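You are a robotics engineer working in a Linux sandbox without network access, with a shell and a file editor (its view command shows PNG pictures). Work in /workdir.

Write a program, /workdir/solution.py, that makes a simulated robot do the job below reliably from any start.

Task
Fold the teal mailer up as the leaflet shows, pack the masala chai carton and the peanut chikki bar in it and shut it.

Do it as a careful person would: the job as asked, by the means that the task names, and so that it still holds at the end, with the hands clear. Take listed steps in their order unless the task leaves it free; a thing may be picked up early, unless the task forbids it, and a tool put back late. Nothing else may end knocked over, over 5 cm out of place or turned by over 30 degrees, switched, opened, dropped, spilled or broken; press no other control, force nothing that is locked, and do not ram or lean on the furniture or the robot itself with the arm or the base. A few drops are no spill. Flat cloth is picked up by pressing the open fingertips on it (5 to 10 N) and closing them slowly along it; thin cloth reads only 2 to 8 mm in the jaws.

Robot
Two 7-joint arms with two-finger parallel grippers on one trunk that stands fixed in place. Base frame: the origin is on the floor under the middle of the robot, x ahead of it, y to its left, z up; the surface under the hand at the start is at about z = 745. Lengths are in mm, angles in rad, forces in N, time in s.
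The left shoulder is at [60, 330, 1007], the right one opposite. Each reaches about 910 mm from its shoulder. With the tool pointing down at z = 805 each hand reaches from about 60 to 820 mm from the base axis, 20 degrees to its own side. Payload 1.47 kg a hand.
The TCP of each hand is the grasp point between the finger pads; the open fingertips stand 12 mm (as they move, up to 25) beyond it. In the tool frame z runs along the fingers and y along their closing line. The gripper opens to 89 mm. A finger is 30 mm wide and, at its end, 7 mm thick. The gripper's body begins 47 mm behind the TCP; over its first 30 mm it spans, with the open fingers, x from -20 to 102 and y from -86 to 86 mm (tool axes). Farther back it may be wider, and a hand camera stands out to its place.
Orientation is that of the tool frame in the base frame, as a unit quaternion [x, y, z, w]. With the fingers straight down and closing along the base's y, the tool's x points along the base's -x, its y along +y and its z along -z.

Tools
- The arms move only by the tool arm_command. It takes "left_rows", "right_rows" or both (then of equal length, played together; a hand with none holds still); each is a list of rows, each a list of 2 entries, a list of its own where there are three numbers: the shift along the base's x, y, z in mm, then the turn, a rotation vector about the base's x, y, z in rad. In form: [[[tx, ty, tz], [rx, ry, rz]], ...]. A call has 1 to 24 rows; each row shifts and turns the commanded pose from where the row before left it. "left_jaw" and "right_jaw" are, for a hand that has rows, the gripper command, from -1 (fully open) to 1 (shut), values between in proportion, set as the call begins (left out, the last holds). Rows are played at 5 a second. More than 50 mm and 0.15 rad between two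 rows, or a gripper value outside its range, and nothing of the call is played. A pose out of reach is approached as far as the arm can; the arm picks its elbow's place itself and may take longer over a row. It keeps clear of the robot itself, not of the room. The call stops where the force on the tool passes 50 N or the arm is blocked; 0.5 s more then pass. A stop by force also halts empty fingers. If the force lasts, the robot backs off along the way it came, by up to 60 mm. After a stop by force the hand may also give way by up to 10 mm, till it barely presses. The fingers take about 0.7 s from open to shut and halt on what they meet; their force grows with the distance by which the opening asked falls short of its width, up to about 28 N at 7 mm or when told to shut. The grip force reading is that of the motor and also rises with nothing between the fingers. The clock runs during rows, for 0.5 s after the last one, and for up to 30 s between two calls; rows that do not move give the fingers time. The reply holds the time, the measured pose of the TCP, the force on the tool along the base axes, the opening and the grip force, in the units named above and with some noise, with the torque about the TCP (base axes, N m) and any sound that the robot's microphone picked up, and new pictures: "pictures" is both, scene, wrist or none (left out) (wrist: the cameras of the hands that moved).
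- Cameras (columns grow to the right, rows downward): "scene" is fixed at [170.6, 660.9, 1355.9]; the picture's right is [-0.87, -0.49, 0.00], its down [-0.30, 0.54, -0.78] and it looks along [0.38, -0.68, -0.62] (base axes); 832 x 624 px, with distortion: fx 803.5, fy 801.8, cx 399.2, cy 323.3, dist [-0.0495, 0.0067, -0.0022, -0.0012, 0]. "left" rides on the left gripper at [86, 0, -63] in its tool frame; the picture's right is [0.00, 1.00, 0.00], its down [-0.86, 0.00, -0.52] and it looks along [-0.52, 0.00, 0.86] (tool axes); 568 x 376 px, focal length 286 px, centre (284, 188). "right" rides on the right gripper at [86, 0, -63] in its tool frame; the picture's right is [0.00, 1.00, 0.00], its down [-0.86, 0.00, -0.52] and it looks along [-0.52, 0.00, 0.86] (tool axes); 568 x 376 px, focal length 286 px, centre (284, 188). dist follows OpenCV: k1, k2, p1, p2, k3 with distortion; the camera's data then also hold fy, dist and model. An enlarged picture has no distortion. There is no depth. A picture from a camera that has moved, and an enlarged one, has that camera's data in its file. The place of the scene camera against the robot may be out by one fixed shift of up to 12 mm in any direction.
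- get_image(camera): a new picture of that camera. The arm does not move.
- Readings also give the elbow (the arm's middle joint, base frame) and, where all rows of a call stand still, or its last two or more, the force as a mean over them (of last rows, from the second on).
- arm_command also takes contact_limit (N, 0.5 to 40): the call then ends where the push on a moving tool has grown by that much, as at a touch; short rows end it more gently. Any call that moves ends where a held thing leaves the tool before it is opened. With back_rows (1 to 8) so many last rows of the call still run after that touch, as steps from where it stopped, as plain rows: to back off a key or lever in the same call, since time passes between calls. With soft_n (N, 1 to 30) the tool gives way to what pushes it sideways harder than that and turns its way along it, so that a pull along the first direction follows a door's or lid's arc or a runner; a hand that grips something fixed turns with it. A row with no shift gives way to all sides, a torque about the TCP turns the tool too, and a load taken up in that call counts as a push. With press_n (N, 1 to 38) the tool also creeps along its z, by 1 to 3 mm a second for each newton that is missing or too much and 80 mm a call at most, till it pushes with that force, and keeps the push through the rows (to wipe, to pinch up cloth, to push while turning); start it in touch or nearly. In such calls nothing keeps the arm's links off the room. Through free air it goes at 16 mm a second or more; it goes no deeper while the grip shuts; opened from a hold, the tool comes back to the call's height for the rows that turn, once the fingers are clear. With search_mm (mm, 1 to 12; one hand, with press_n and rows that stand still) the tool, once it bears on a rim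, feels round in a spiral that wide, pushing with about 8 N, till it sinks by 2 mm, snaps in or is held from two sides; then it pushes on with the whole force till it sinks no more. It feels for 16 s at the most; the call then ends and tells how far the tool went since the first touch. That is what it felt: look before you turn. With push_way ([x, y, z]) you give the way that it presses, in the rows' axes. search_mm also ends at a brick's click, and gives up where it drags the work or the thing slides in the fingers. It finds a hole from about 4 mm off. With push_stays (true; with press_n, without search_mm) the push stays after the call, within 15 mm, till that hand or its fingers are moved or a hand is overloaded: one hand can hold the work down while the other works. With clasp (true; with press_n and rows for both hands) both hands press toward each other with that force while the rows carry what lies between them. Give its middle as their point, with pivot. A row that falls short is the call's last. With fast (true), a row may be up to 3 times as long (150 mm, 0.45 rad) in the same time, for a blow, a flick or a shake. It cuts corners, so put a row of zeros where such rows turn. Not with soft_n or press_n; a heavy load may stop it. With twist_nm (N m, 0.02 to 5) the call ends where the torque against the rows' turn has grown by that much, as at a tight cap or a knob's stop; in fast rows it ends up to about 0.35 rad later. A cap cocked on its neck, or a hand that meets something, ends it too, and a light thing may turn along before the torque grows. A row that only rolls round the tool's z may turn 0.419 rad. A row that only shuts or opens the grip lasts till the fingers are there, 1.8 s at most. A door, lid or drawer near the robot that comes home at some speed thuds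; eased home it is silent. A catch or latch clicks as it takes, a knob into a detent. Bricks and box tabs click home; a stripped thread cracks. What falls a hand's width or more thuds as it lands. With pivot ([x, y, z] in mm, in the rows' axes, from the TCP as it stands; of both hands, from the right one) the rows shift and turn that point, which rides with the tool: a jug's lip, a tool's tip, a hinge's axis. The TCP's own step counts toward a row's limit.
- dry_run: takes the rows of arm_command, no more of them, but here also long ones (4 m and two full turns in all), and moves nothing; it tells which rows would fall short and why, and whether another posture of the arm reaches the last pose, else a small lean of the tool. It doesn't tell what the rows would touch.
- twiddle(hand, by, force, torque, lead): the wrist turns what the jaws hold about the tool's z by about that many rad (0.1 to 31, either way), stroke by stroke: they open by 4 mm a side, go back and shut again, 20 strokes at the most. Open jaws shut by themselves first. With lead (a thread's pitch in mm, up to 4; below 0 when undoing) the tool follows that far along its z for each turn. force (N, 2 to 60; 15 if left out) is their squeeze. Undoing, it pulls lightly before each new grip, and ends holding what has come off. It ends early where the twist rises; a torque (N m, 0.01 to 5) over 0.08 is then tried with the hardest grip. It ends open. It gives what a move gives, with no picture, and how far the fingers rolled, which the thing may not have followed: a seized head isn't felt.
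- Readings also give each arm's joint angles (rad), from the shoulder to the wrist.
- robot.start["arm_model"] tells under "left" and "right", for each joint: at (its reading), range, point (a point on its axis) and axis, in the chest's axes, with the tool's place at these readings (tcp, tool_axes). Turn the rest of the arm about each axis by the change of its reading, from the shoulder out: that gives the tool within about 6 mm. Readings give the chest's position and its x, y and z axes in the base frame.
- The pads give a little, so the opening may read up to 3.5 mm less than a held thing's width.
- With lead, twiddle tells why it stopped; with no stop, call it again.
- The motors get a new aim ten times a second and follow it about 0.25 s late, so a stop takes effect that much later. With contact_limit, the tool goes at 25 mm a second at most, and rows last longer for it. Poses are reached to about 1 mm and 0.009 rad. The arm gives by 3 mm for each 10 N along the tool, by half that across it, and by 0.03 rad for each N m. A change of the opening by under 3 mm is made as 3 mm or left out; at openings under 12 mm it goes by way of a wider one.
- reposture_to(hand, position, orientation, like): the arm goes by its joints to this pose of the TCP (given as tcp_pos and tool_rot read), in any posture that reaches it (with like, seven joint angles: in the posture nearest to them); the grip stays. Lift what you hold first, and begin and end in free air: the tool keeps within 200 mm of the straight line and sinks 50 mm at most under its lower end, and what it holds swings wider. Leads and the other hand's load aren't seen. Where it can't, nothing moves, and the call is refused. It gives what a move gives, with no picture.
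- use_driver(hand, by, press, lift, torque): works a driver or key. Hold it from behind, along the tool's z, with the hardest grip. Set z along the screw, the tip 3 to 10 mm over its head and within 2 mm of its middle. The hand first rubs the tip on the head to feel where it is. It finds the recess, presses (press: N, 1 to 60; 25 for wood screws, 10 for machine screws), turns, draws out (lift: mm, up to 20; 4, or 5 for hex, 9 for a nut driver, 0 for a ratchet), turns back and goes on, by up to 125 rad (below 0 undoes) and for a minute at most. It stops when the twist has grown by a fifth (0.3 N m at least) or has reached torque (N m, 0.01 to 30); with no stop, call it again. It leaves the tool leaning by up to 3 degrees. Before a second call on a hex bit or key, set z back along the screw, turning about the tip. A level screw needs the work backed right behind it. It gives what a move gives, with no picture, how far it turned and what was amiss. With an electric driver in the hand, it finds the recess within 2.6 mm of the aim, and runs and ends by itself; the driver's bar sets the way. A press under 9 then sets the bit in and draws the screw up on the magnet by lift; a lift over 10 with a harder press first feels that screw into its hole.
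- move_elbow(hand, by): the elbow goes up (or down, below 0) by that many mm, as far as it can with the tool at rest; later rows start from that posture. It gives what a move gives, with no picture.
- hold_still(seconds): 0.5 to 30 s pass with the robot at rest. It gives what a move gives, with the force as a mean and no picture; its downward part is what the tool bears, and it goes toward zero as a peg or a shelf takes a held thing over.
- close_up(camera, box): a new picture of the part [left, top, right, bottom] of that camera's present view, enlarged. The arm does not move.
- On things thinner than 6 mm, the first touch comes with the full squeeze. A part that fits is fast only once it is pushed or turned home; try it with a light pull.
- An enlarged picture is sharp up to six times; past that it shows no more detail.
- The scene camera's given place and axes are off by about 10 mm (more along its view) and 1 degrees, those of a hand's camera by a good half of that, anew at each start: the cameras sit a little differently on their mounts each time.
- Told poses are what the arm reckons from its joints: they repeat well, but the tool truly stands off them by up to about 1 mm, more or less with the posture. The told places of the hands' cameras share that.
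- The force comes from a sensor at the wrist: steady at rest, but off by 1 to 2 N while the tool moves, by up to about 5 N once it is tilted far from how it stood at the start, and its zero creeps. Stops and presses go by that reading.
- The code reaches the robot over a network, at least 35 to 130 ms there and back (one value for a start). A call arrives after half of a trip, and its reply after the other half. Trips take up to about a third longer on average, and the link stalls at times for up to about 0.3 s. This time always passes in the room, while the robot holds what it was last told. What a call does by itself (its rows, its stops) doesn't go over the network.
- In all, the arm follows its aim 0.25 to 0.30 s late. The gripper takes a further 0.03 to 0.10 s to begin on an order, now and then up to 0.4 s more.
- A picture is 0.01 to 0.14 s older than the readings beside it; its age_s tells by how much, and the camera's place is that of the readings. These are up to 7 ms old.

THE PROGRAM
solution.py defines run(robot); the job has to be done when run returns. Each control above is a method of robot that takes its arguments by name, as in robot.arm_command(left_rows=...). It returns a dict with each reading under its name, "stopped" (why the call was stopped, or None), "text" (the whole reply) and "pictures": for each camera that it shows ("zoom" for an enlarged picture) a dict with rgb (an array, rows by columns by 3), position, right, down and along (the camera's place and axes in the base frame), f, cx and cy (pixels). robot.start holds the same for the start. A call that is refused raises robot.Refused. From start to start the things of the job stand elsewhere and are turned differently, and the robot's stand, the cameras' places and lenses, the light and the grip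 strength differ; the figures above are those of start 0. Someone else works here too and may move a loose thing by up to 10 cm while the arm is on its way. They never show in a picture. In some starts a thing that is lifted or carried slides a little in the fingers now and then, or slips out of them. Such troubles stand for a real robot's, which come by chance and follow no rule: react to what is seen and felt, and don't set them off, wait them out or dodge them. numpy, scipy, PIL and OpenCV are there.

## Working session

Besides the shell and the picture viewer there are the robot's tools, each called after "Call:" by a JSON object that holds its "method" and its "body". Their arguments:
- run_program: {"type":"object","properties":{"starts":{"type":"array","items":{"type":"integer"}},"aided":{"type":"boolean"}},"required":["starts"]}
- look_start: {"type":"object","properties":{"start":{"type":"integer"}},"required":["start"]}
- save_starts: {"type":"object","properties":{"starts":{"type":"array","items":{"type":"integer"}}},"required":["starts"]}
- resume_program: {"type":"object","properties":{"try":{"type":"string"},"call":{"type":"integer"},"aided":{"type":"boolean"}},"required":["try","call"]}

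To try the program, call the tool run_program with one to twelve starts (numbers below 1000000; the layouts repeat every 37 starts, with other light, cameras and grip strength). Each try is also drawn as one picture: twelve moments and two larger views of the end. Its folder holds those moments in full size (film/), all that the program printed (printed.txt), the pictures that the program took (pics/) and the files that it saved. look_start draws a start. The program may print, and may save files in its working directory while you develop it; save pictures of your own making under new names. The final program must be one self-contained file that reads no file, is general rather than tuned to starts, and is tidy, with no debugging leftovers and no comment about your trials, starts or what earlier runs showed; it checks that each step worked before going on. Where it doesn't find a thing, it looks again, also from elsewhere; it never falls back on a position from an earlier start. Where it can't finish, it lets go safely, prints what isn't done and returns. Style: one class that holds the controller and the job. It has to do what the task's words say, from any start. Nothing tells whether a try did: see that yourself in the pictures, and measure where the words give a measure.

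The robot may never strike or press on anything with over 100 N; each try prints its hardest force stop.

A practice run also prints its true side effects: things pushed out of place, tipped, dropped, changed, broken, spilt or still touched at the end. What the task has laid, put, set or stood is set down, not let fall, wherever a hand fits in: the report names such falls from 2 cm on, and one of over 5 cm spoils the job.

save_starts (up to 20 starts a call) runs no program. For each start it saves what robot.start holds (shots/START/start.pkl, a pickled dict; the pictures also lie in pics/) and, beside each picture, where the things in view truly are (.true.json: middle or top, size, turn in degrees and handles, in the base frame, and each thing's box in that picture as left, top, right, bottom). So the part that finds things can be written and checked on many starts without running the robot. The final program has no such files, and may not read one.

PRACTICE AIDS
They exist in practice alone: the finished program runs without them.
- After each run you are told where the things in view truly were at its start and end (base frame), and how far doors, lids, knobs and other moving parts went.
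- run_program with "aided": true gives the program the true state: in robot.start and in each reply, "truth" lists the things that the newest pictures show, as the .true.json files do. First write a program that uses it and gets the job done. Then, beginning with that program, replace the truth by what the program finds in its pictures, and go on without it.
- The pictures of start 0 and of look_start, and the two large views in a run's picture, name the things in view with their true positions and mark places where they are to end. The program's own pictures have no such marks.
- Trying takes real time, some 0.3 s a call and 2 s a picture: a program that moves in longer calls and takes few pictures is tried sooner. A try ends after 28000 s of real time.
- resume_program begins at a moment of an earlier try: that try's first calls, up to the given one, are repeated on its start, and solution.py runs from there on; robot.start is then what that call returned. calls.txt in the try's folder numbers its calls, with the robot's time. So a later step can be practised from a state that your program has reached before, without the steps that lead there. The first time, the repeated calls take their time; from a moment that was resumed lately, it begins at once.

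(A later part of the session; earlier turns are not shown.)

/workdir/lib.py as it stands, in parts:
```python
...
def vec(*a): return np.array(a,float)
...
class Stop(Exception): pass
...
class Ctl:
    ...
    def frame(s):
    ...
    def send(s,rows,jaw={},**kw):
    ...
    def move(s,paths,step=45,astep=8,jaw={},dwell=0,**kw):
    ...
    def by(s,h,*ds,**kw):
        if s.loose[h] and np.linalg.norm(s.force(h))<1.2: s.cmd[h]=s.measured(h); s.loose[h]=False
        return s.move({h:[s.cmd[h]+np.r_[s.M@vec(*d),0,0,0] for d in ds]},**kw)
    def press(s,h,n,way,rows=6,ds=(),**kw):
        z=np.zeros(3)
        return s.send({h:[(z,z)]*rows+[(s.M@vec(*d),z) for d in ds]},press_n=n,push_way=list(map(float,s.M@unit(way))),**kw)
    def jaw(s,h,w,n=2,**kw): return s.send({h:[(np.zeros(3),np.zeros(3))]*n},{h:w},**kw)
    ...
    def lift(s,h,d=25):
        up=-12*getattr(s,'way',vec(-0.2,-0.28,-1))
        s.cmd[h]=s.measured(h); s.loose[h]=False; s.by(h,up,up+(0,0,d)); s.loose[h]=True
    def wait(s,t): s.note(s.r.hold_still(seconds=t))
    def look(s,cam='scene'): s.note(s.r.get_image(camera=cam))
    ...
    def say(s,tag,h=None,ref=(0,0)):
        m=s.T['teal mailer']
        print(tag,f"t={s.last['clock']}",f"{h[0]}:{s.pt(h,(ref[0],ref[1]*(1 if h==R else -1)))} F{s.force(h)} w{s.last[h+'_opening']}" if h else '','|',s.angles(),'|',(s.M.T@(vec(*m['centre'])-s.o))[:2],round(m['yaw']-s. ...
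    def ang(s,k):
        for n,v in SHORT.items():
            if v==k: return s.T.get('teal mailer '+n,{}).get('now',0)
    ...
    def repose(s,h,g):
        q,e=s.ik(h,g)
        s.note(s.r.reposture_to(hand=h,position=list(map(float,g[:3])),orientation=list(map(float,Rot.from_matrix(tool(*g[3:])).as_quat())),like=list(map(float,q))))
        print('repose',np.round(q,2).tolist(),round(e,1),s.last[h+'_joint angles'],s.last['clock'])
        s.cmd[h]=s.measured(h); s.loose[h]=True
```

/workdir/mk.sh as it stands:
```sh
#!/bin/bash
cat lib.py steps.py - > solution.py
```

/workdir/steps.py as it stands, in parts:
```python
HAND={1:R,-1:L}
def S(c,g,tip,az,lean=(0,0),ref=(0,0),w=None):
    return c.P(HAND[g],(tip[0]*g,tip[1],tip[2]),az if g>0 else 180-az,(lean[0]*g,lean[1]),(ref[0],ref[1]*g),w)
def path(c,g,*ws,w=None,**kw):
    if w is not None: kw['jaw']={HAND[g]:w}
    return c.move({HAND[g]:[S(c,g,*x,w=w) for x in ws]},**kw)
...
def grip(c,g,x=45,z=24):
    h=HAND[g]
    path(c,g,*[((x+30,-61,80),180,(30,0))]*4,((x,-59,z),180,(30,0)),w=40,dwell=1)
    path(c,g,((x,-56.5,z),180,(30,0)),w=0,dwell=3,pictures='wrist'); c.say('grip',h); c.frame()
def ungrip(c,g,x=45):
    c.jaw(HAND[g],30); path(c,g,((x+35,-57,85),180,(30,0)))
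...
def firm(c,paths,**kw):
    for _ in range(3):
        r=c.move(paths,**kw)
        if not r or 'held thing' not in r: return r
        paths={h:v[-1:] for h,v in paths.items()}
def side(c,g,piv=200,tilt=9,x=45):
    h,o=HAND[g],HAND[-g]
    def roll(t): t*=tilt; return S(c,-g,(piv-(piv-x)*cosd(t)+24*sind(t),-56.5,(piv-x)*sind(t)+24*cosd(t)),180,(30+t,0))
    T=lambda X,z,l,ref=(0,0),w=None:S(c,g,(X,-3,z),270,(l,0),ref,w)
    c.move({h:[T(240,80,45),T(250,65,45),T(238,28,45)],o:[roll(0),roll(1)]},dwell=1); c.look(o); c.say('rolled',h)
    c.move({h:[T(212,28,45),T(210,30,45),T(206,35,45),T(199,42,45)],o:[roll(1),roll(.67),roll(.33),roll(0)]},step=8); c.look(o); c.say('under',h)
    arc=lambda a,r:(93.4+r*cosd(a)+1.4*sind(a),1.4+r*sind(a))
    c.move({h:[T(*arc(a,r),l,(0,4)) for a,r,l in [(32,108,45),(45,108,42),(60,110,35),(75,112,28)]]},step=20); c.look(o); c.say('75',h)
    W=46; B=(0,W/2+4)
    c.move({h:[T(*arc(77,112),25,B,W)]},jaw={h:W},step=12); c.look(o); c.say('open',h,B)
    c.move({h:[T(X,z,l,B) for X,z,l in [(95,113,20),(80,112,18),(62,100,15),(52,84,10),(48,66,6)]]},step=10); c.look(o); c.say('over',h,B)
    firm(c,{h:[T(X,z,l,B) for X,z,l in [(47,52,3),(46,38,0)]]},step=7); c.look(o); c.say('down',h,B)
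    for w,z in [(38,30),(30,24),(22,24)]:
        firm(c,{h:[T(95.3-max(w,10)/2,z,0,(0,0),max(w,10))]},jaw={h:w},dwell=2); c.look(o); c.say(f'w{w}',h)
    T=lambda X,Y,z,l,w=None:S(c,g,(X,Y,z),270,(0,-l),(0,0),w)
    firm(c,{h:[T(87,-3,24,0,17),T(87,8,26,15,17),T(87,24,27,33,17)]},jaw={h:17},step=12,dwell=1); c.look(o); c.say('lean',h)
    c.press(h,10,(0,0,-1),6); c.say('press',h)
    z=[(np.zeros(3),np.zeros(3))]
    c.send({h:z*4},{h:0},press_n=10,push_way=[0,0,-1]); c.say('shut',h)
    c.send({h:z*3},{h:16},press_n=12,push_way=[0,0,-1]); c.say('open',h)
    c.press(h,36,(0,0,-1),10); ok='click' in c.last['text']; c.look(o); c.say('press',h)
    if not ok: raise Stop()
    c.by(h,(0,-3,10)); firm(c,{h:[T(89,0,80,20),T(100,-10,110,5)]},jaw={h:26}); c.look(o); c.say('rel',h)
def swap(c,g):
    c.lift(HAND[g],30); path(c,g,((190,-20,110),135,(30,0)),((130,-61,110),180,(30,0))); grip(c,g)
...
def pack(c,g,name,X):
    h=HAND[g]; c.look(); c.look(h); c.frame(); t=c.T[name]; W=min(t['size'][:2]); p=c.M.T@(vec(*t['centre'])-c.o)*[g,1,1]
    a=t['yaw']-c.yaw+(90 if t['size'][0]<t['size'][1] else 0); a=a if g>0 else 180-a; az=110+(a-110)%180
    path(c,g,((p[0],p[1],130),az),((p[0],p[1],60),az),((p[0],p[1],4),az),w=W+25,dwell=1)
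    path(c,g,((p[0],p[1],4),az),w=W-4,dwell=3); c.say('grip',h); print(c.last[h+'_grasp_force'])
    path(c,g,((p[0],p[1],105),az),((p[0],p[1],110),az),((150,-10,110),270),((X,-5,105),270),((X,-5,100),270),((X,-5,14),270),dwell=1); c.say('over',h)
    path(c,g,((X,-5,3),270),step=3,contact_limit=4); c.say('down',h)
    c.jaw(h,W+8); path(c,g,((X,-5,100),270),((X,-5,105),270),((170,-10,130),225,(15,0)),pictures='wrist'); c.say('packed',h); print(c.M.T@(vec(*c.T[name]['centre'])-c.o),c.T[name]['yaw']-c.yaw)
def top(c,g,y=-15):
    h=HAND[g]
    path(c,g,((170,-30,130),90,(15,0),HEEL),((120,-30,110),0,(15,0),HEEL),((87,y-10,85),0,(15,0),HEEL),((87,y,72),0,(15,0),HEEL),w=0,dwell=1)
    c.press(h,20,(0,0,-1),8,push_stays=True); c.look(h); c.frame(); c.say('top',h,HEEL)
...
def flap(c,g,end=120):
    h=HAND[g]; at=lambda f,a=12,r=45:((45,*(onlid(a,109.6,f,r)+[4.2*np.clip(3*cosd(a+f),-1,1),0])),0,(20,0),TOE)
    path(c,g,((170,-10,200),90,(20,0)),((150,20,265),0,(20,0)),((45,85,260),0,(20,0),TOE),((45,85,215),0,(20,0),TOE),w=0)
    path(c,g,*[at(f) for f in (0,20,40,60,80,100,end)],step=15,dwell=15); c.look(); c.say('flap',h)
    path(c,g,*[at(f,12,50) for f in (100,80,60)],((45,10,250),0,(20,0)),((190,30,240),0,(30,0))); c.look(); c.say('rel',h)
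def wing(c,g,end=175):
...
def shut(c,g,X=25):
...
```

```bash
cd /workdir && head -13 runs/048_start11/printed.txt | cut -c1-170; grep -n " 179\.\| 168\.\| 169\." runs/048_start11/calls.txt; python - <<'EOF'
s=open('steps.py').read()
a=s.index("    firm(c,{h:[T(X,z,l,B) for X,z,l in [(47,52,3)"); b=s.index("def swap(")
s=s[:a]+'''    lock(c,g)
def lock(c,g):
    h,o=HAND[g],HAND[-g]; W=46; B=(0,W/2+4)
    T=lambda X,z,l,ref=(0,0),w=None:S(c,g,(X,-3,z),270,(l,0),ref,w)
    firm(c,{h:[T(X,z,l,B) for X,z,l in [(47,52,3),(46,38,0)]]},step=7); c.look(o); c.say('down',h,B)
    for w,z in [(38,28),(32,16),(32,8),(20,8),(0,8)]:
        firm(c,{h:[T(95.3-max(w,10)/2,z,0,(0,0),max(w,10))]},jaw={h:w},step=6,dwell=2 if w else 8); c.look(o); c.say(f'w{w}',h)
    T=lambda X,Y,z,l,w=None:S(c,g,(X,Y,z),270,(0,-l),(0,0),w)
    c.jaw(h,16)
    firm(c,{h:[T(89,-3,12,0),T(89,8,20,15),T(89,22,25,30)]},step=12,dwell=1); c.look(o); c.say('lean',h)
    c.press(h,7,(0,0,-1),6); c.say('press',h)
    z=[(np.zeros(3),np.zeros(3))]
    c.send({h:z*4},{h:0},press_n=7,push_way=[0,0,-1]); c.say('shut',h)
    c.send({h:z*3},{h:16},press_n=12,push_way=[0,0,-1]); c.say('open',h)
    c.press(h,36,(0,0,-1),10); ok='click' in c.last['text']; c.look(o); c.say('press',h)
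    c.by(h,(0,-3,10)); firm(c,{h:[T(89,0,80,20),T(100,-10,110,5)]},jaw={h:26}); c.look(o); c.look(); c.say('rel',h)
    if c.ang('lr'[g>0]+'O')<85: raise Stop()
'''+s[b:]
open('steps.py','w').write(s)
EOF
./mk.sh <<'EOF'
def job(c):
    c.w={L:46,R:0}; c.look(R); c.frame(); g=1
    lock(c,-g)
    ungrip(c,g); path(c,g,((180,-20,120),225,(30,0)),((220,0,110),270,(35,0)),w=0)
    path(c,-g,((110,-40,120),225,(20,0))); c.look(HAND[-g]); c.frame(); grip(c,-g)
    side(c,g,95,11)
    ungrip(c,-g); path(c,-g,((170,-30,150),200,(15,0))); path(c,g,((200,-20,150),250)); c.look(); c.say('end')
    pack(c,-1,'masala chai carton',24); pack(c,1,'peanut chikki bar',35)
EOF
```

```text
ear t=105.0 r:[59.1 30.8  8.9] F[ 0.5 -1.   0.3] w0.0 | B=82 F=84 lbe=-14 lfe=-10 rbe=153 rfe=-10 rw=-1 | [-3.6  2.7] 1 
rel t=107.2 r:[151.7  -0.5  85.2] F[ 0.2  0.1 -0.1] w0.0 | B=82 F=84 lbe=-14 lfe=-10 rbe=87 rfe=-10 rw=-1 | [-3.6  2.7] 1 
ear t=117.1 r:[ 60.  -30.6  10.2] F[ 0.3  0.8 -0.1] w0.0 | B=82 F=82 lbe=-14 lfe=-10 rbe=87 rfe=164 | [-0.2  0.6] 0 
rel t=119.5 r:[151.   -0.5  84.6] F[-0.2 -0.  -0.1] w0.0 | B=82 F=81 lbe=-14 lfe=-10 rbe=87 rfe=94 rw=-1 | [-0.2  0.6] 0 
hold t=131.4 r:[57.  -3.7  2.6] F[ 2.5 -3.6 31.1] w0.0 | B=82 F=81 lbe=-14 lfe=-10 rbe=87 rfe=89 rw=-1 | [ 0.2 -0.3] 0 
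ear t=142.9 l:[-58.1  30.1  11. ] F[ 0.2 -1.   0.6] w0.0 | B=80 F=81 lbe=162 lfe=-10 rbe=87 rfe=89 | [ 0.2 -0.3] 0 
rel t=145.0 l:[-150.3   -0.9   86.8] F[-0.5 -1.   0.3] w0.0 | B=80 F=81 lbe=93 lfe=-10 rbe=87 rfe=89 | [0.  0.7] 0 
ear t=154.4 l:[-57.7 -30.2  11.2] F[0.1 0.3 0.8] w0.0 | B=80 F=82 lbe=93 lfe=162 rbe=87 rfe=89 | [0.2 0.4] 0 
rel t=156.5 l:[-149.4   -0.    86.1] F[ 0.2 -0.4  0.9] w0.0 | B=80 F=81 lbe=93 lfe=93 rbe=87 rfe=89 | [0.2 0.4] 0 
grip t=162.6 r:[ 44.3 -56.4  23.8] F[-0.3 -0.2 -0.4] w2.9 | B=80 F=90 lbe=93 lfe=93 rbe=87 rfe=89 | [ 1.2 -0.7] -1 
push t=166.4 l:[-99.7  57.4 131.8] F[-0.3  0.4  1.4] w0.0 | B=92 F=91 lbe=93 lfe=93 lw=3 lid=4 rbe=87 rfe=89 rw=-1 | [-0.3 -0. ] 1 1
upright t=168.8 l:[-214.5    0.8  111.2] F[-0.3 -1.   0.3] w0.0 | B=87 F=90 lbe=93 lfe=93 lid=1 rbe=87 rfe=89 rw=-1 | [0.4 1.2] 0 
rolled t=170.7 l:[-237.1   -2.5   28.8] F[-0.2 -1.1  0.5] w0.0 | B=86 F=84 lbe=93 lfe=93 lid=1 rbe=87 rfe=89 rI=2 rw=-1 rO=5 | [ 3.8 -0.1] 0 11
91:91 168.8 s arm_command
92:92 168.8 s get_image
101:101 179.2 s arm_command
102:102 179.2 s get_image
```

Call:
{"method": "resume_program", "body": {"try": "048_start11", "call": 101, "aided": true}}

```text
start 11: the program ran to its end; ended at 280 s after 88 calls; force stops 0; side effects: none; picture: runs/049_start11/film.png
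truly, at the start (base frame, mm): teal mailer middle [475.0, -18.0, 746.0], turned -109.0 degrees; masala chai carton middle [479.0, 277.0, 755.0], turned -63.0 degrees; teal mailer inside top [479.0, -19.0, 748.0], turned -109.0 degrees; peanut chikki bar middle [570.0, -272.0, 753.0], turned -136.0 degrees; teal mailer right lid wing middle [606.0, -174.0, 746.0], turned to 0.0 degrees (shut 90.0, open 0.0); teal mailer right back ear middle [519.0, -154.0, 746.0], turned to 0.0 degrees (shut 90.0, open 0.0); teal mailer right inner wall middle [412.0, -201.0, 746.0], turned to 0.0 degrees (shut 90.0, open 0.0); teal mailer right wall top middle [423.0, -169.0, 746.0], turned to 0.0 degrees (shut 90.0, open 0.0); teal mailer right outer wall middle [434.0, -136.0, 746.0], turned to -0.0 degrees (shut 90.0, open 0.0); teal mailer lid middle [640.0, -74.0, 746.0], turned to -0.0 degrees (shut 90.0, open 0.0); brass sev die middle [458.0, -519.0, 767.0], turned -13.0 degrees; teal mailer back wall middle [558.0, -46.0, 746.0], turned to -0.0 degrees (shut 90.0, open 0.0); teal mailer left front ear middle [430.0, 119.0, 746.0], turned to -0.0 degrees (shut 90.0, open 0.0); teal mailer tuck flap middle [718.0, -101.0, 746.0], turned to -0.0 degrees (shut 90.0, open 0.0); die rest middle [414.0, -509.0, 755.0], turned -103.0 degrees; steel gathiya die middle [369.0, -498.0, 767.0], turned -13.0 degrees
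truly, at the end (base frame, mm): teal mailer middle [447.0, -1.0, 746.0], turned -104.0 degrees; masala chai carton middle [449.0, 33.0, 758.0], turned -104.0 degrees; teal mailer inside top [451.0, -1.0, 748.0], turned -104.0 degrees; peanut chikki bar middle [433.0, -32.0, 756.0], turned -104.0 degrees; teal mailer right lid wing middle [477.0, -117.0, 865.0], turned to -0.8 degrees (shut 90.0, open 0.0); teal mailer left lid wing middle [527.0, 88.0, 865.0], turned to 1.4 degrees (shut 90.0, open 0.0); teal mailer right wall top middle [425.0, -88.0, 809.0], turned to 92.8 degrees (shut 90.0, open 0.0); teal mailer left wall top middle [468.0, 87.0, 809.0], turned to 92.9 degrees (shut 90.0, open 0.0); teal mailer right outer wall middle [424.0, -91.0, 778.0], turned to 89.6 degrees (shut 90.0, open 0.0); teal mailer left outer wall middle [469.0, 90.0, 778.0], turned to 89.6 degrees (shut 90.0, open 0.0); teal mailer right inner wall middle [426.0, -84.0, 778.0], turned to 86.5 degrees (shut 90.0, open 0.0); teal mailer right front ear middle [394.0, -80.0, 777.0], turned to 89.5 degrees (shut 90.0, open 0.0); teal mailer left inner wall middle [467.0, 83.0, 778.0], turned to 86.4 degrees (shut 90.0, open 0.0); teal mailer left front ear middle [438.0, 95.0, 777.0], turned to 89.5 degrees (shut 90.0, open 0.0); teal mailer lid middle [502.0, -14.0, 864.0], turned to 0.9 degrees (shut 90.0, open 0.0); teal mailer front wall middle [392.0, 13.0, 778.0], turned to 89.7 degrees (shut 90.0, open 0.0)
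truly, parts that move: teal mailer right lid wing turns from 90 (shut) to 0 (open) degrees: 0 at the start, -0.8 to 1.4 on the way, -0.8 at the end; teal mailer right back ear turns from 90 (shut) to 0 (open) degrees: 0 at the start, -13.9 to 153.3 on the way, 89.5 at the end; teal mailer right inner wall turns from 90 (shut) to 0 (open) degrees: 0 at the start, 0 to 109.1 on the way, 86.5 at the end; teal mailer right wall top turns from 90 (shut) to 0 (open) degrees: 0 at the start, 0 to 99.4 on the way, 92.8 at the end; teal mailer right outer wall turns from 90 (shut) to 0 (open) degrees: -0 at the start, -0 to 90.5 on the way, 89.6 at the end; teal mailer lid turns from 90 (shut) to 0 (open) degrees: -0 at the start, -0 to 4.4 on the way, 0.9 at the end; teal mailer back wall turns from 90 (shut) to 0 (open) degrees: -0 at the start, -0 to 92.4 on the way, 89.3 at the end; teal mailer left front ear turns from 90 (shut) to 0 (open) degrees: -0 at the start, -10.3 to 162.3 on the way, 89.5 at the end
=86 lw=1 lO=90 lT=93 lid=1 rbe=89 rfe=89 rI=80 rO=89 rT=86 | [0.5 0.3] 0 
w0 t=235.0 r:[90.6 -2.3  9.4] F[-0.9 -0.7  5.5] w9.2 | B=88 F=90 lI=86 lw=1 lO=90 lT=93 lid=1 rbe=90 rfe=90 rI=109 rO=90 rT=71 | [-0.5  0.1] 0 
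lean t=238.4 r:[90.1 22.4 24.9] F[-0.  -0.7 -0.1] w16.3 | B=88 F=90 lI=86 lw=1 lO=90 lT=93 lid=1 rbe=90 rfe=90 rI=100 rO=90 rT=79 | [-0.5  0.1] 0 
   ! ['heard: click, click']
press t=240.3 r:[88.1 21.9 18. ] F[ 1.5 -2.4  7.9] w16.3 | B=89 F=90 lI=86 lw=1 lO=90 lT=93 lid=1 rbe=90 rfe=90 rI=98 rO=90 rT=81 | [-0.5  0.1] 0 
shut t=242.1 r:[89.3 22.6 17.9] F[ 4.2 -2.9 11.8] w9.6 | B=89 F=90 lI=86 lw=1 lO=90 lT=93 lid=1 rbe=90 rfe=90 rI=98 rO=90 rT=82 | [-1.7  0.8] 1 
open t=243.4 r:[87.6 22.4 17.3] F[ 2.3 -2.3 10.6] w16.3 | B=89 F=90 lI=86 lw=1 lO=90 lT=93 lid=1 rbe=90 rfe=90 rI=96 rO=90 rT=84 | [-1.7  0.8] 1 
press t=246.0 r:[86.4 21.3 14.5] F[10.2 -7.1 36.5] w16.3 | B=89 F=90 lI=86 lw=1 lO=90 lT=93 lid=1 rbe=90 rfe=90 rI=86 rO=90 rT=94 | [-1.7  0.8] 1 
rel t=248.3 r:[102.8  -8.6  98.5] F[-0.5 -0.2  0.2] w26.4 | B=89 F=90 lI=86 lw=1 lO=90 lT=93 lid=1 rbe=90 rfe=90 rw=-1 rO=90 | [-0.5  0.1] 0 
end t=253.2  | B=89 F=90 lI=86 lw=1 lO=90 lT=93 lid=1 rbe=90 rfe=90 rI=86 rO=90 rT=93 | [-0.5  0.1] 0 
grip t=257.4 l:[-275.7  -36.4    4.4] F[0.4 0.2 0. ] w49.6 | B=89 F=90 lI=86 lw=1 lO=90 lT=93 lid=1 rbe=90 rfe=90 rI=86 rO=90 rT=93 | [ 0.4 -0.1] 0 
9.4
over t=261.4 l:[-23.5  -5.9  14.2] F[0.3 0.1 0.2] w49.6 | B=89 F=90 lI=86 lw=1 lO=90 lT=93 lid=1 rbe=90 rfe=90 rI=86 rO=90 rT=93 | [ 0.4 -0.1] 0 
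down t=262.7 l:[-24.3  -5.7   4.5] F[-0.8  0.5  2.4] w49.6 | B=89 F=90 lI=86 lw=1 lO=90 lT=93 lid=1 rbe=90 rfe=90 rI=86 rO=90 rT=93 | [ 0.4 -0.1] 0 
packed t=266.5 l:[-169.3  -11.   129.8] F[ 0.6 -0.2  0.7] w58.0 | B=89 F=90 lfe=90 lI=86 lw=1 lO=90 lT=93 lid=1 rbe=90 rfe=90 rI=86 rO=90 rT=93 | [-1.7  0.4] 0 
[-27.   -5.9  13. ] -0.0432839396483331
grip t=271.2 r:[237.1 185.1   4.2] F[ 0.1  0.3 -0.3] w42.0 | B=89 F=90 lfe=90 lI=86 lw=1 lO=90 lT=93 lid=1 rI=86 rw=-1 rO=90 rT=93 | [0.3 0.4] 0 
16.7
over t=275.0 r:[35.4 -6.1 14.9] F[-0.1  0.3 -0.8] w42.0 | B=89 F=90 lfe=90 lI=86 lw=1 lT=93 lid=1 rfe=90 rI=86 rw=-1 rO=90 rT=93 | [0.3 0.4] 0 
down t=276.5 r:[35.2 -4.9  8.1] F[0.3 0.5 3.1] w42.0 | B=89 F=90 lfe=90 lI=86 lw=1 lO=90 lT=93 lid=1 rfe=90 rI=86 rO=90 rT=93 | [ 0.5 -0.6] 0 
packed t=280.5 r:[170.5 -10.3 129.7] F[ 0.1 -0.2  0. ] w50.4 | F=90 lfe=90 lI=86 lw=1 lO=90 lT=93 lid=1 rfe=90 rI=86 rw=-1 rO=90 rT=93 | [3.4 0.1] 0 
[36.9 -6.  11. ] -0.013709216378899214
```

```bash
cd /workdir && head -28 runs/049_start11/printed.txt | cut -c1-190; tail -2 runs/049_start11/calls.txt
```

```text
down t=180.9 l:[-45.9  -2.4  38.4] F[ 0.6 -0.6  3.3] w46.0 | B=86 F=89 lbe=92 lfe=93 lI=28 lw=1 lO=90 lT=98 lid=1 rbe=87 rfe=89 rO=1 | [0.4 0.1] 0 
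w38 t=182.4 l:[-75.8  -2.9  27.5] F[1.1 0.3 2.1] w37.9 | B=86 F=90 lbe=92 lfe=92 lI=43 lw=1 lO=90 lT=98 lid=1 rbe=87 rfe=89 rO=1 | [-0.6 -0.1] 0 
w32 t=183.8 l:[-78.3  -3.   15.9] F[1.1 0.3 1.4] w32.4 | B=86 F=90 lbe=91 lfe=92 lI=55 lw=1 lO=90 lT=99 lid=1 rbe=87 rfe=89 rO=1 | [-0.6 -0.1] 0 
w32 t=185.3 l:[-78.8  -3.1   7.6] F[ 1.3 -0.4  1.3] w32.4 | B=86 F=90 lbe=90 lfe=92 lI=59 lw=1 lO=90 lT=98 lid=1 rbe=87 rfe=89 rO=1 | [-0.6 -0.1] 0 
w20 t=187.3 l:[-83.8  -3.1   8.3] F[ 3.2 -0.1  1.3] w23.2 | B=86 F=90 lbe=89 lfe=89 lI=82 lw=1 lO=89 lT=84 lid=1 rbe=87 rfe=89 rO=1 | [-0.8  0.8] 0 
w0 t=189.7 l:[-89.7  -2.8   8.4] F[2.9 0.4 2.6] w9.2 | B=86 F=90 lbe=90 lfe=90 lI=109 lw=1 lO=90 lT=71 lid=1 rbe=87 rfe=89 rO=1 | [-0.8  0.8] 0 
lean t=192.8 l:[-89.2  22.   25.2] F[0.4 0.2 0.3] w16.1 | B=86 F=89 lbe=90 lfe=90 lI=100 lw=1 lO=90 lT=79 lid=1 rbe=87 rfe=89 rO=1 | [0.1 1.1] 0 
   ! ['heard: click, click']
press t=194.6 l:[-87.7  22.2  17.8] F[-0.3 -1.4  7.3] w16.1 | B=88 F=90 lbe=90 lfe=90 lI=98 lw=1 lO=90 lT=81 lid=1 rbe=87 rfe=89 rO=1 | [1.1 1.3] 0 
shut t=196.2 l:[-88.8  21.5  18.4] F[-0.1 -0.1  4.8] w9.6 | B=88 F=90 lbe=90 lfe=90 lI=98 lw=1 lO=90 lT=82 lid=1 rbe=87 rfe=89 rO=1 | [0.1 1.1] 0 
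open t=197.6 l:[-87.6  21.7  16.9] F[-1.4 -3.2 12.8] w16.3 | B=88 F=90 lbe=90 lfe=90 lI=94 lw=1 lO=90 lT=85 lid=1 rbe=87 rfe=89 rO=1 | [1.1 1.3] 0 
press t=200.2 l:[-86.   21.4  15.3] F[-5.6 -8.9 35.3] w16.3 | B=88 F=90 lbe=90 lfe=90 lI=86 lw=1 lO=90 lT=94 lid=1 rbe=87 rfe=89 rO=1 | [1.1 1.3] 0 
rel t=202.5 l:[-103.7   -9.3   96.3] F[0.1 0.1 0.5] w26.4 | B=88 F=90 lbe=90 lfe=90 lw=1 lO=90 lT=93 lid=1 rbe=87 rfe=89 rO=1 rT=1 | [0.1 1.1] 0 
grip t=214.4 l:[-44.9 -57.3  24.6] F[-0.2 -0.8  0.8] w3.1 | B=88 F=90 lI=86 lw=1 lO=90 lT=93 lid=1 rbe=87 rfe=89 rI=1 rT=1 | [-1.2  0. ] 0 
rolled t=216.2 r:[238.5  -3.   27.2] F[-0.4 -0.6  0.4] w0.0 | B=88 F=90 lI=86 lw=1 lO=90 lT=93 lid=1 rbe=87 rfe=89 rI=1 rT=1 | [-2.6  0.6] 0 11
under t=218.4 r:[199.4  -2.5  41.8] F[ 0.6 -0.3 -0.7] w0.0 | B=88 F=90 lI=86 lw=1 lO=90 lT=93 lid=1 rbe=87 rfe=89 rI=7 rO=22 rT=8 | [-0.7  1. ] 1 1
75 t=220.5 r:[127.8  -2.8 107.5] F[ 0.6 -0.3 -0.3] w0.0 | B=88 F=90 lI=86 lw=1 lO=90 lT=93 lid=1 rbe=88 rfe=89 rI=7 rO=71 rT=8 | [-1.7  0.8] 1 1
open t=221.6 r:[120.9  -2.5 110.6] F[ 0.6 -0.6  0. ] w45.6 | B=88 F=90 lI=86 lw=1 lO=90 lT=93 lid=1 rbe=88 rfe=89 rI=6 rO=74 rT=6 | [-1.7  0.8] 1 
over t=224.7 r:[48.4 -1.9 67. ] F[0.3 0.2 2. ] w46.0 | B=88 F=90 lI=86 lw=1 lO=90 lT=93 lid=1 rbe=90 rfe=90 rI=11 rO=90 rT=80 | [-0.5  0.1] 0 
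down t=226.2 r:[45.6 -2.7 38.7] F[-0.4 -0.3  2.4] w46.0 | B=88 F=90 lI=86 lw=1 lO=90 lT=93 lid=1 rbe=90 rfe=90 rI=25 rO=90 rT=99 | [-0.5  0.1] 0 
w38 t=227.6 r:[76.2 -2.4 28.1] F[-1.   0.7  1.9] w38.4 | B=88 F=90 lI=86 lw=1 lO=90 lT=93 lid=1 rbe=90 rfe=90 rI=41 rO=90 rT=99 | [-0.5  0.1] 0 
w32 t=229.1 r:[79.6 -2.9 16.2] F[-1.6 -0.1  0.6] w32.4 | B=88 F=90 lI=86 lw=1 lO=90 lT=93 lid=1 rbe=90 rfe=90 rI=55 rO=90 rT=99 | [-0.5  0.1] 0 
w32 t=230.5 r:[79.7 -2.5  8.3] F[-0.8  0.3  1.1] w32.4 | B=88 F=90 lI=86 lw=1 lO=90 lT=93 lid=1 rbe=90 rfe=90 rI=59 rO=90 rT=99 | [-0.5  0.1] 0 
w20 t=232.5 r:[84.2 -2.4  8.7] F[-2.2 -0.7  2. ] w23.6 | B=88 F=90 lI=86 lw=1 lO=90 lT=93 lid=1 rbe=89 rfe=89 rI=80 rO=89 rT=86 | [0.5 0.3] 0 
w0 t=235.0 r:[90.6 -2.3  9.4] F[-0.9 -0.7  5.5] w9.2 | B=88 F=90 lI=86 lw=1 lO=90 lT=93 lid=1 rbe=90 rfe=90 rI=109 rO=90 rT=71 | [-0.5  0.1] 0 
lean t=238.4 r:[90.1 22.4 24.9] F[-0.  -0.7 -0.1] w16.3 | B=88 F=90 lI=86 lw=1 lO=90 lT=93 lid=1 rbe=90 rfe=90 rI=100 rO=90 rT=79 | [-0.5  0.1] 0 
   ! ['heard: click, click']
press t=240.3 r:[88.1 21.9 18. ] F[ 1.5 -2.4  7.9] w16.3 | B=89 F=90 lI=86 lw=1 lO=90 lT=93 lid=1 rbe=90 rfe=90 rI=98 rO=90 rT=81 | [-0.5  0.1] 0 
188 277.7 s arm_command
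189 280.5 s arm_command
```

View /workdir/runs/049_start11/film.png

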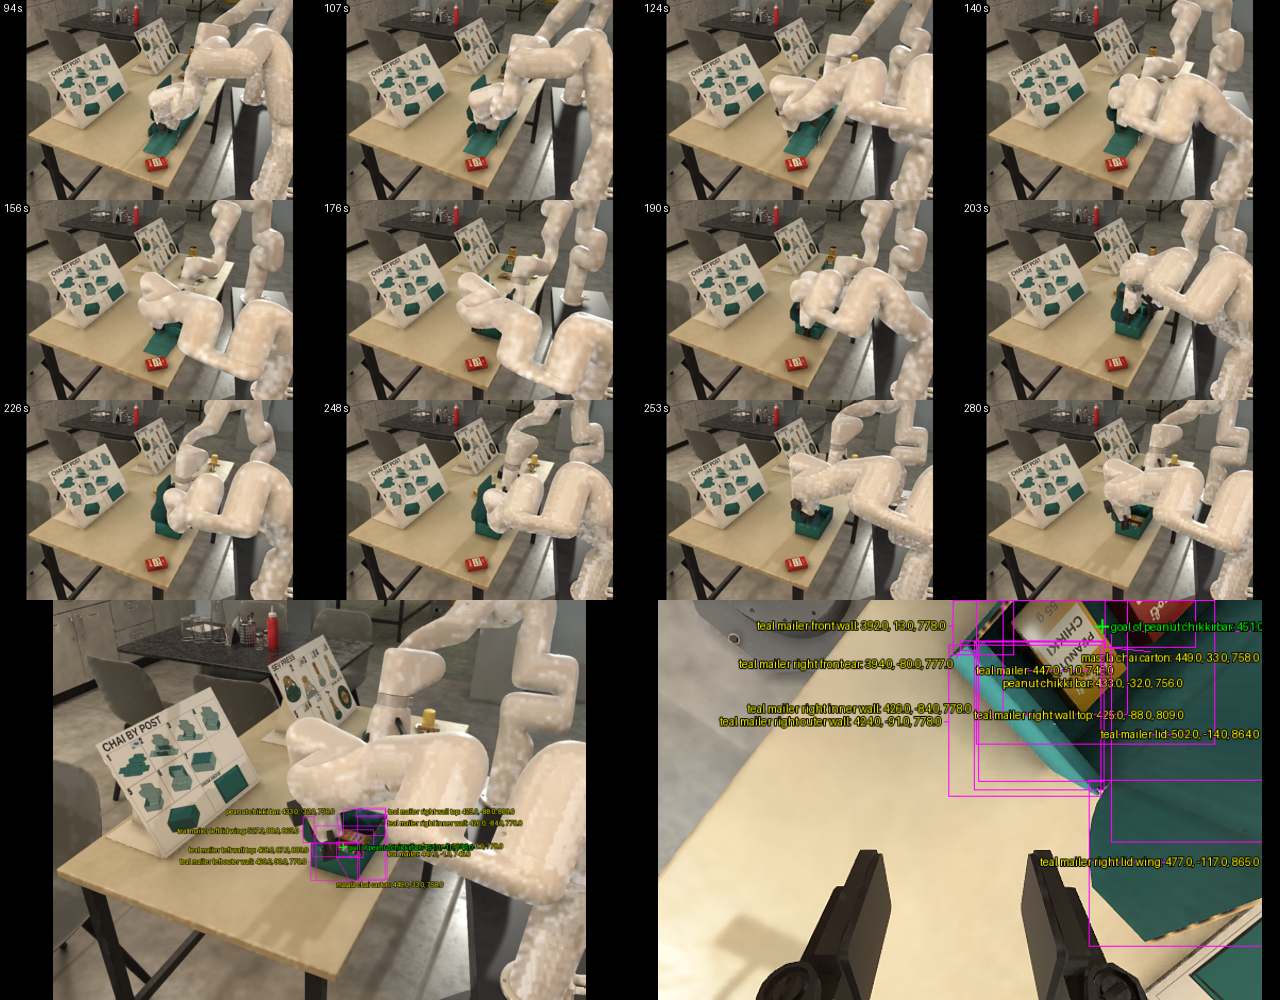

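```bash
cd /workdir && ./mk.sh <<'EOF'
def job(c):
    c.look(R); c.frame(); g=1
    c.move({HAND[k]:[S(c,k,(210,-20,220),200)] for k in (1,-1)})
    for k in (1,-1): c.repose(HAND[k],S(c,k,(210,-20,220),100))
    top(c,-g); flap(c,g); wing(c,g)
    c.way=vec(0,0,-1); c.lift(L,20); path(c,-g,((180,-15,130),0,(25,0)))
    top(c,g,-28); wing(c,-g)
    shut(c,-g)
    c.lift(R,20); path(c,g,((180,-15,130),0,(25,0))); c.wait(5); c.look(); c.say('end')
EOF
```

```text
(no output)
```

Call:
{"method": "resume_program", "body": {"try": "049_start11", "call": 189, "aided": true}}

```text
start 11: the program ran to its end; ended at 380 s after 55 calls; force stops 0; side effects: gift box flap is still touched; picture: runs/050_start11/film.png
truly, at the start (base frame, mm): teal mailer middle [475.0, -18.0, 746.0], turned -109.0 degrees; masala chai carton middle [479.0, 277.0, 755.0], turned -63.0 degrees; teal mailer inside top [479.0, -19.0, 748.0], turned -109.0 degrees; peanut chikki bar middle [570.0, -272.0, 753.0], turned -136.0 degrees; teal mailer right lid wing middle [606.0, -174.0, 746.0], turned to 0.0 degrees (shut 90.0, open 0.0); teal mailer right back ear middle [519.0, -154.0, 746.0], turned to 0.0 degrees (shut 90.0, open 0.0); teal mailer right inner wall middle [412.0, -201.0, 746.0], turned to 0.0 degrees (shut 90.0, open 0.0); teal mailer right wall top middle [423.0, -169.0, 746.0], turned to 0.0 degrees (shut 90.0, open 0.0); teal mailer right outer wall middle [434.0, -136.0, 746.0], turned to -0.0 degrees (shut 90.0, open 0.0); teal mailer lid middle [640.0, -74.0, 746.0], turned to -0.0 degrees (shut 90.0, open 0.0); brass sev die middle [458.0, -519.0, 767.0], turned -13.0 degrees; teal mailer back wall middle [558.0, -46.0, 746.0], turned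 to -0.0 degrees (shut 90.0, open 0.0); teal mailer left front ear middle [430.0, 119.0, 746.0], turned to -0.0 degrees (shut 90.0, open 0.0); teal mailer tuck flap middle [718.0, -101.0, 746.0], turned to -0.0 degrees (shut 90.0, open 0.0); die rest middle [414.0, -509.0, 755.0], turned -103.0 degrees; steel gathiya die middle [369.0, -498.0, 767.0], turned -13.0 degrees
truly, at the end (base frame, mm): teal mailer middle [472.0, -8.0, 747.0], turned -94.0 degrees; masala chai carton middle [467.0, 17.0, 758.0], turned -92.0 degrees; teal mailer inside top [476.0, -9.0, 748.0], turned -94.0 degrees; peanut chikki bar middle [464.0, -53.0, 757.0], turned -92.0 degrees; teal mailer tuck flap middle [397.0, -3.0, 851.0], turned to 1.4 degrees (shut 90.0, open 0.0); teal mailer left lid wing middle [484.0, 96.0, 833.0], turned to -15.8 degrees (shut 90.0, open 0.0); teal mailer left wall top middle [478.0, 82.0, 809.0], turned to 93.4 degrees (shut 90.0, open 0.0); teal mailer lid middle [476.0, -8.0, 827.0], turned to 71.3 degrees (shut 90.0, open 0.0); teal mailer right lid wing middle [470.0, -113.0, 832.0], turned to -13.5 degrees (shut 90.0, open 0.0); teal mailer left front ear middle [447.0, 84.0, 777.0], turned to 89.5 degrees (shut 90.0, open 0.0); teal mailer front wall middle [416.0, -5.0, 778.0], turned to 89.7 degrees (shut 90.0, open 0.0); teal mailer left inner wall middle [478.0, 78.0, 778.0], turned to 85.9 degrees (shut 90.0, open 0.0); teal mailer left outer wall middle [478.0, 85.0, 778.0], turned to 89.6 degrees (shut 90.0, open 0.0); teal mailer right wall top middle [466.0, -98.0, 809.0], turned to 95.1 degrees (shut 90.0, open 0.0); teal mailer right outer wall middle [466.0, -102.0, 778.0], turned to 89.6 degrees (shut 90.0, open 0.0); teal mailer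 back wall middle [528.0, -12.0, 778.0], turned to 90.7 degrees (shut 90.0, open 0.0)
truly, parts that move: teal mailer right lid wing turns from 90 (shut) to 0 (open) degrees: 0 at the start, -24.4 to 6.5 on the way, -13.5 at the end; teal mailer right back ear turns from 90 (shut) to 0 (open) degrees: 0 at the start, 0 to 90.2 on the way, 89.5 at the end; teal mailer right inner wall turns from 90 (shut) to 0 (open) degrees: 0 at the start, 0 to 109.1 on the way, 83.9 at the end; teal mailer right wall top turns from 90 (shut) to 0 (open) degrees: 0 at the start, 0 to 99.4 on the way, 95.1 at the end; teal mailer right outer wall turns from 90 (shut) to 0 (open) degrees: -0 at the start, -0 to 90.5 on the way, 89.6 at the end; teal mailer lid turns from 90 (shut) to 0 (open) degrees: -0 at the start, -0 to 88.6 on the way, 71.3 at the end; teal mailer back wall turns from 90 (shut) to 0 (open) degrees: -0 at the start, -0 to 91.2 on the way, 90.7 at the end; teal mailer left front ear turns from 90 (shut) to 0 (open) degrees: -0 at the start, -0 to 92.8 on the way, 89.5 at the end
=93 lid=70 rbe=90 rI=83 rw=-9 rO=90 rT=96 | [-0.   0.2] 0 6
wing t=341.2 l:[-94.4   6.9 108.9] F[-1.5 -1.   1.2] w0.0 | F=90 lbe=90 lI=86 lw=-18 lO=90 lT=93 lid=76 rbe=90 rI=83 rw=-14 rO=90 rT=96 flap=1 | [-13.9   3.6] 0 19
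wing t=348.1 l:[-56.5  54.4 112.4] F[-3.9  1.3  2.1] w0.0 | F=90 lbe=90 lI=86 lw=-23 lO=90 lT=93 rbe=90 rI=84 rw=-20 rO=90 rT=96 flap=1 | [21.8 34.9] -12 19
rel t=351.2 l:[-169.5  -19.9  140. ] F[ 0.1 -0.4  0.4] w0.0 | F=90 lbe=90 lI=86 lw=-21 lO=90 lT=93 lid=80 rbe=90 rI=84 rw=-18 rO=90 rT=95 flap=1 | [ 7.7 12.9] 1 18
cage t=354.8 l:[-24.2  26.1 152.4] F[0.4 0.3 0.7] w88.0 | F=90 lbe=90 lI=86 lw=-21 lO=90 lT=93 lid=80 rbe=90 rI=84 rw=-18 rO=90 rT=95 flap=1 | [ 7.7 12.9] 1 18
52 t=357.1 l:[-24.3 -35.6 104.2] F[0.8 0.2 1.2] w88.3 | B=91 F=90 lbe=90 lI=86 lw=-24 lO=90 lT=93 lid=84 rw=-22 rO=90 rT=96 flap=1 | [9.8 7.2] 6 10
w76 t=358.2 l:[-24.4 -29.7 104.3] F[ 0.5 -0.   0.6] w76.3 | B=91 F=90 lbe=90 lI=86 lw=-24 lO=90 lT=93 lid=84 rw=-22 rO=90 rT=96 flap=1 | [10.6  8.4] 5 10
w64 t=359.2 l:[-25.1 -23.7 104.2] F[0.6 0.2 0.6] w64.3 | B=91 F=90 lbe=90 lI=86 lw=-24 lO=90 lT=93 lid=84 rw=-22 rO=90 rT=96 flap=1 | [10.6  8.4] 5 10
w54 t=360.2 l:[-24.2 -18.7 104. ] F[0.6 0.2 0.4] w54.4 | B=91 F=90 lbe=90 lI=86 lw=-24 lO=90 lT=93 lid=84 rw=-21 rO=90 rT=96 flap=1 | [10.6  8.4] 5 10
w46 t=361.1 l:[-25.  -14.5 104.1] F[0.4 0.2 0.6] w46.4 | B=91 F=90 lbe=90 lI=86 lw=-24 lO=90 lT=93 lid=84 rw=-21 rO=90 rT=96 flap=1 | [10.6  8.4] 5 10
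70 t=363.0 l:[-24.5 -23.4  80.6] F[0.7 0.4 0.8] w46.4 | B=91 F=90 lbe=90 lfe=90 lI=86 lw=-26 lO=90 lT=93 lid=88 rw=-24 rO=89 rT=96 flap=1 | [20.2  6.1] 8 1
w58 t=364.5 l:[-24.5 -30.2  78.8] F[0.6 0.4 0.5] w58.3 | B=91 F=90 lbe=90 lfe=90 lI=86 lw=-26 lO=90 lT=93 lid=88 rw=-24 rO=89 rT=96 flap=1 | [20.4  5.1] 8 1
w70 t=365.5 l:[-24.1 -37.2  81.6] F[0.4 0.4 0.7] w70.3 | B=91 F=90 lbe=90 lfe=90 lI=86 lw=-26 lO=90 lT=93 lid=88 rw=-24 rO=89 rT=96 flap=1 | [20.4  5.1] 8 1
w80 t=366.5 l:[-24. -42.  86.] F[0.5 0.2 0.6] w80.4 | B=91 F=90 lbe=90 lI=86 lw=-26 lO=90 lT=93 lid=88 rw=-24 rO=89 rT=96 flap=1 | [20.4  5.1] 8 1
91 t=369.2 l:[-24.1 -54.6  66.2] F[-0.4 -0.6  3.9] w80.4 | B=91 F=90 lbe=90 lfe=90 lI=86 lw=-27 lO=90 lT=93 lid=89 rw=-24 rO=89 rT=96 flap=2 | [21.4  5.3] 8 
up t=371.2 l:[-24.3 -55.4 115. ] F[0.5 0.2 0.8] w80.4 | B=91 F=90 lbe=90 lfe=90 lI=86 lw=-27 lO=90 lT=93 lid=89 rw=-24 rO=89 rT=96 flap=1 | [21.4  5.3] 8 1
end t=379.9  | F=90 lbe=90 lfe=90 lI=86 lw=-16 lO=90 lT=93 lid=71 rw=-14 rO=90 rT=95 flap=1 | [22.2  6.5] 7
```

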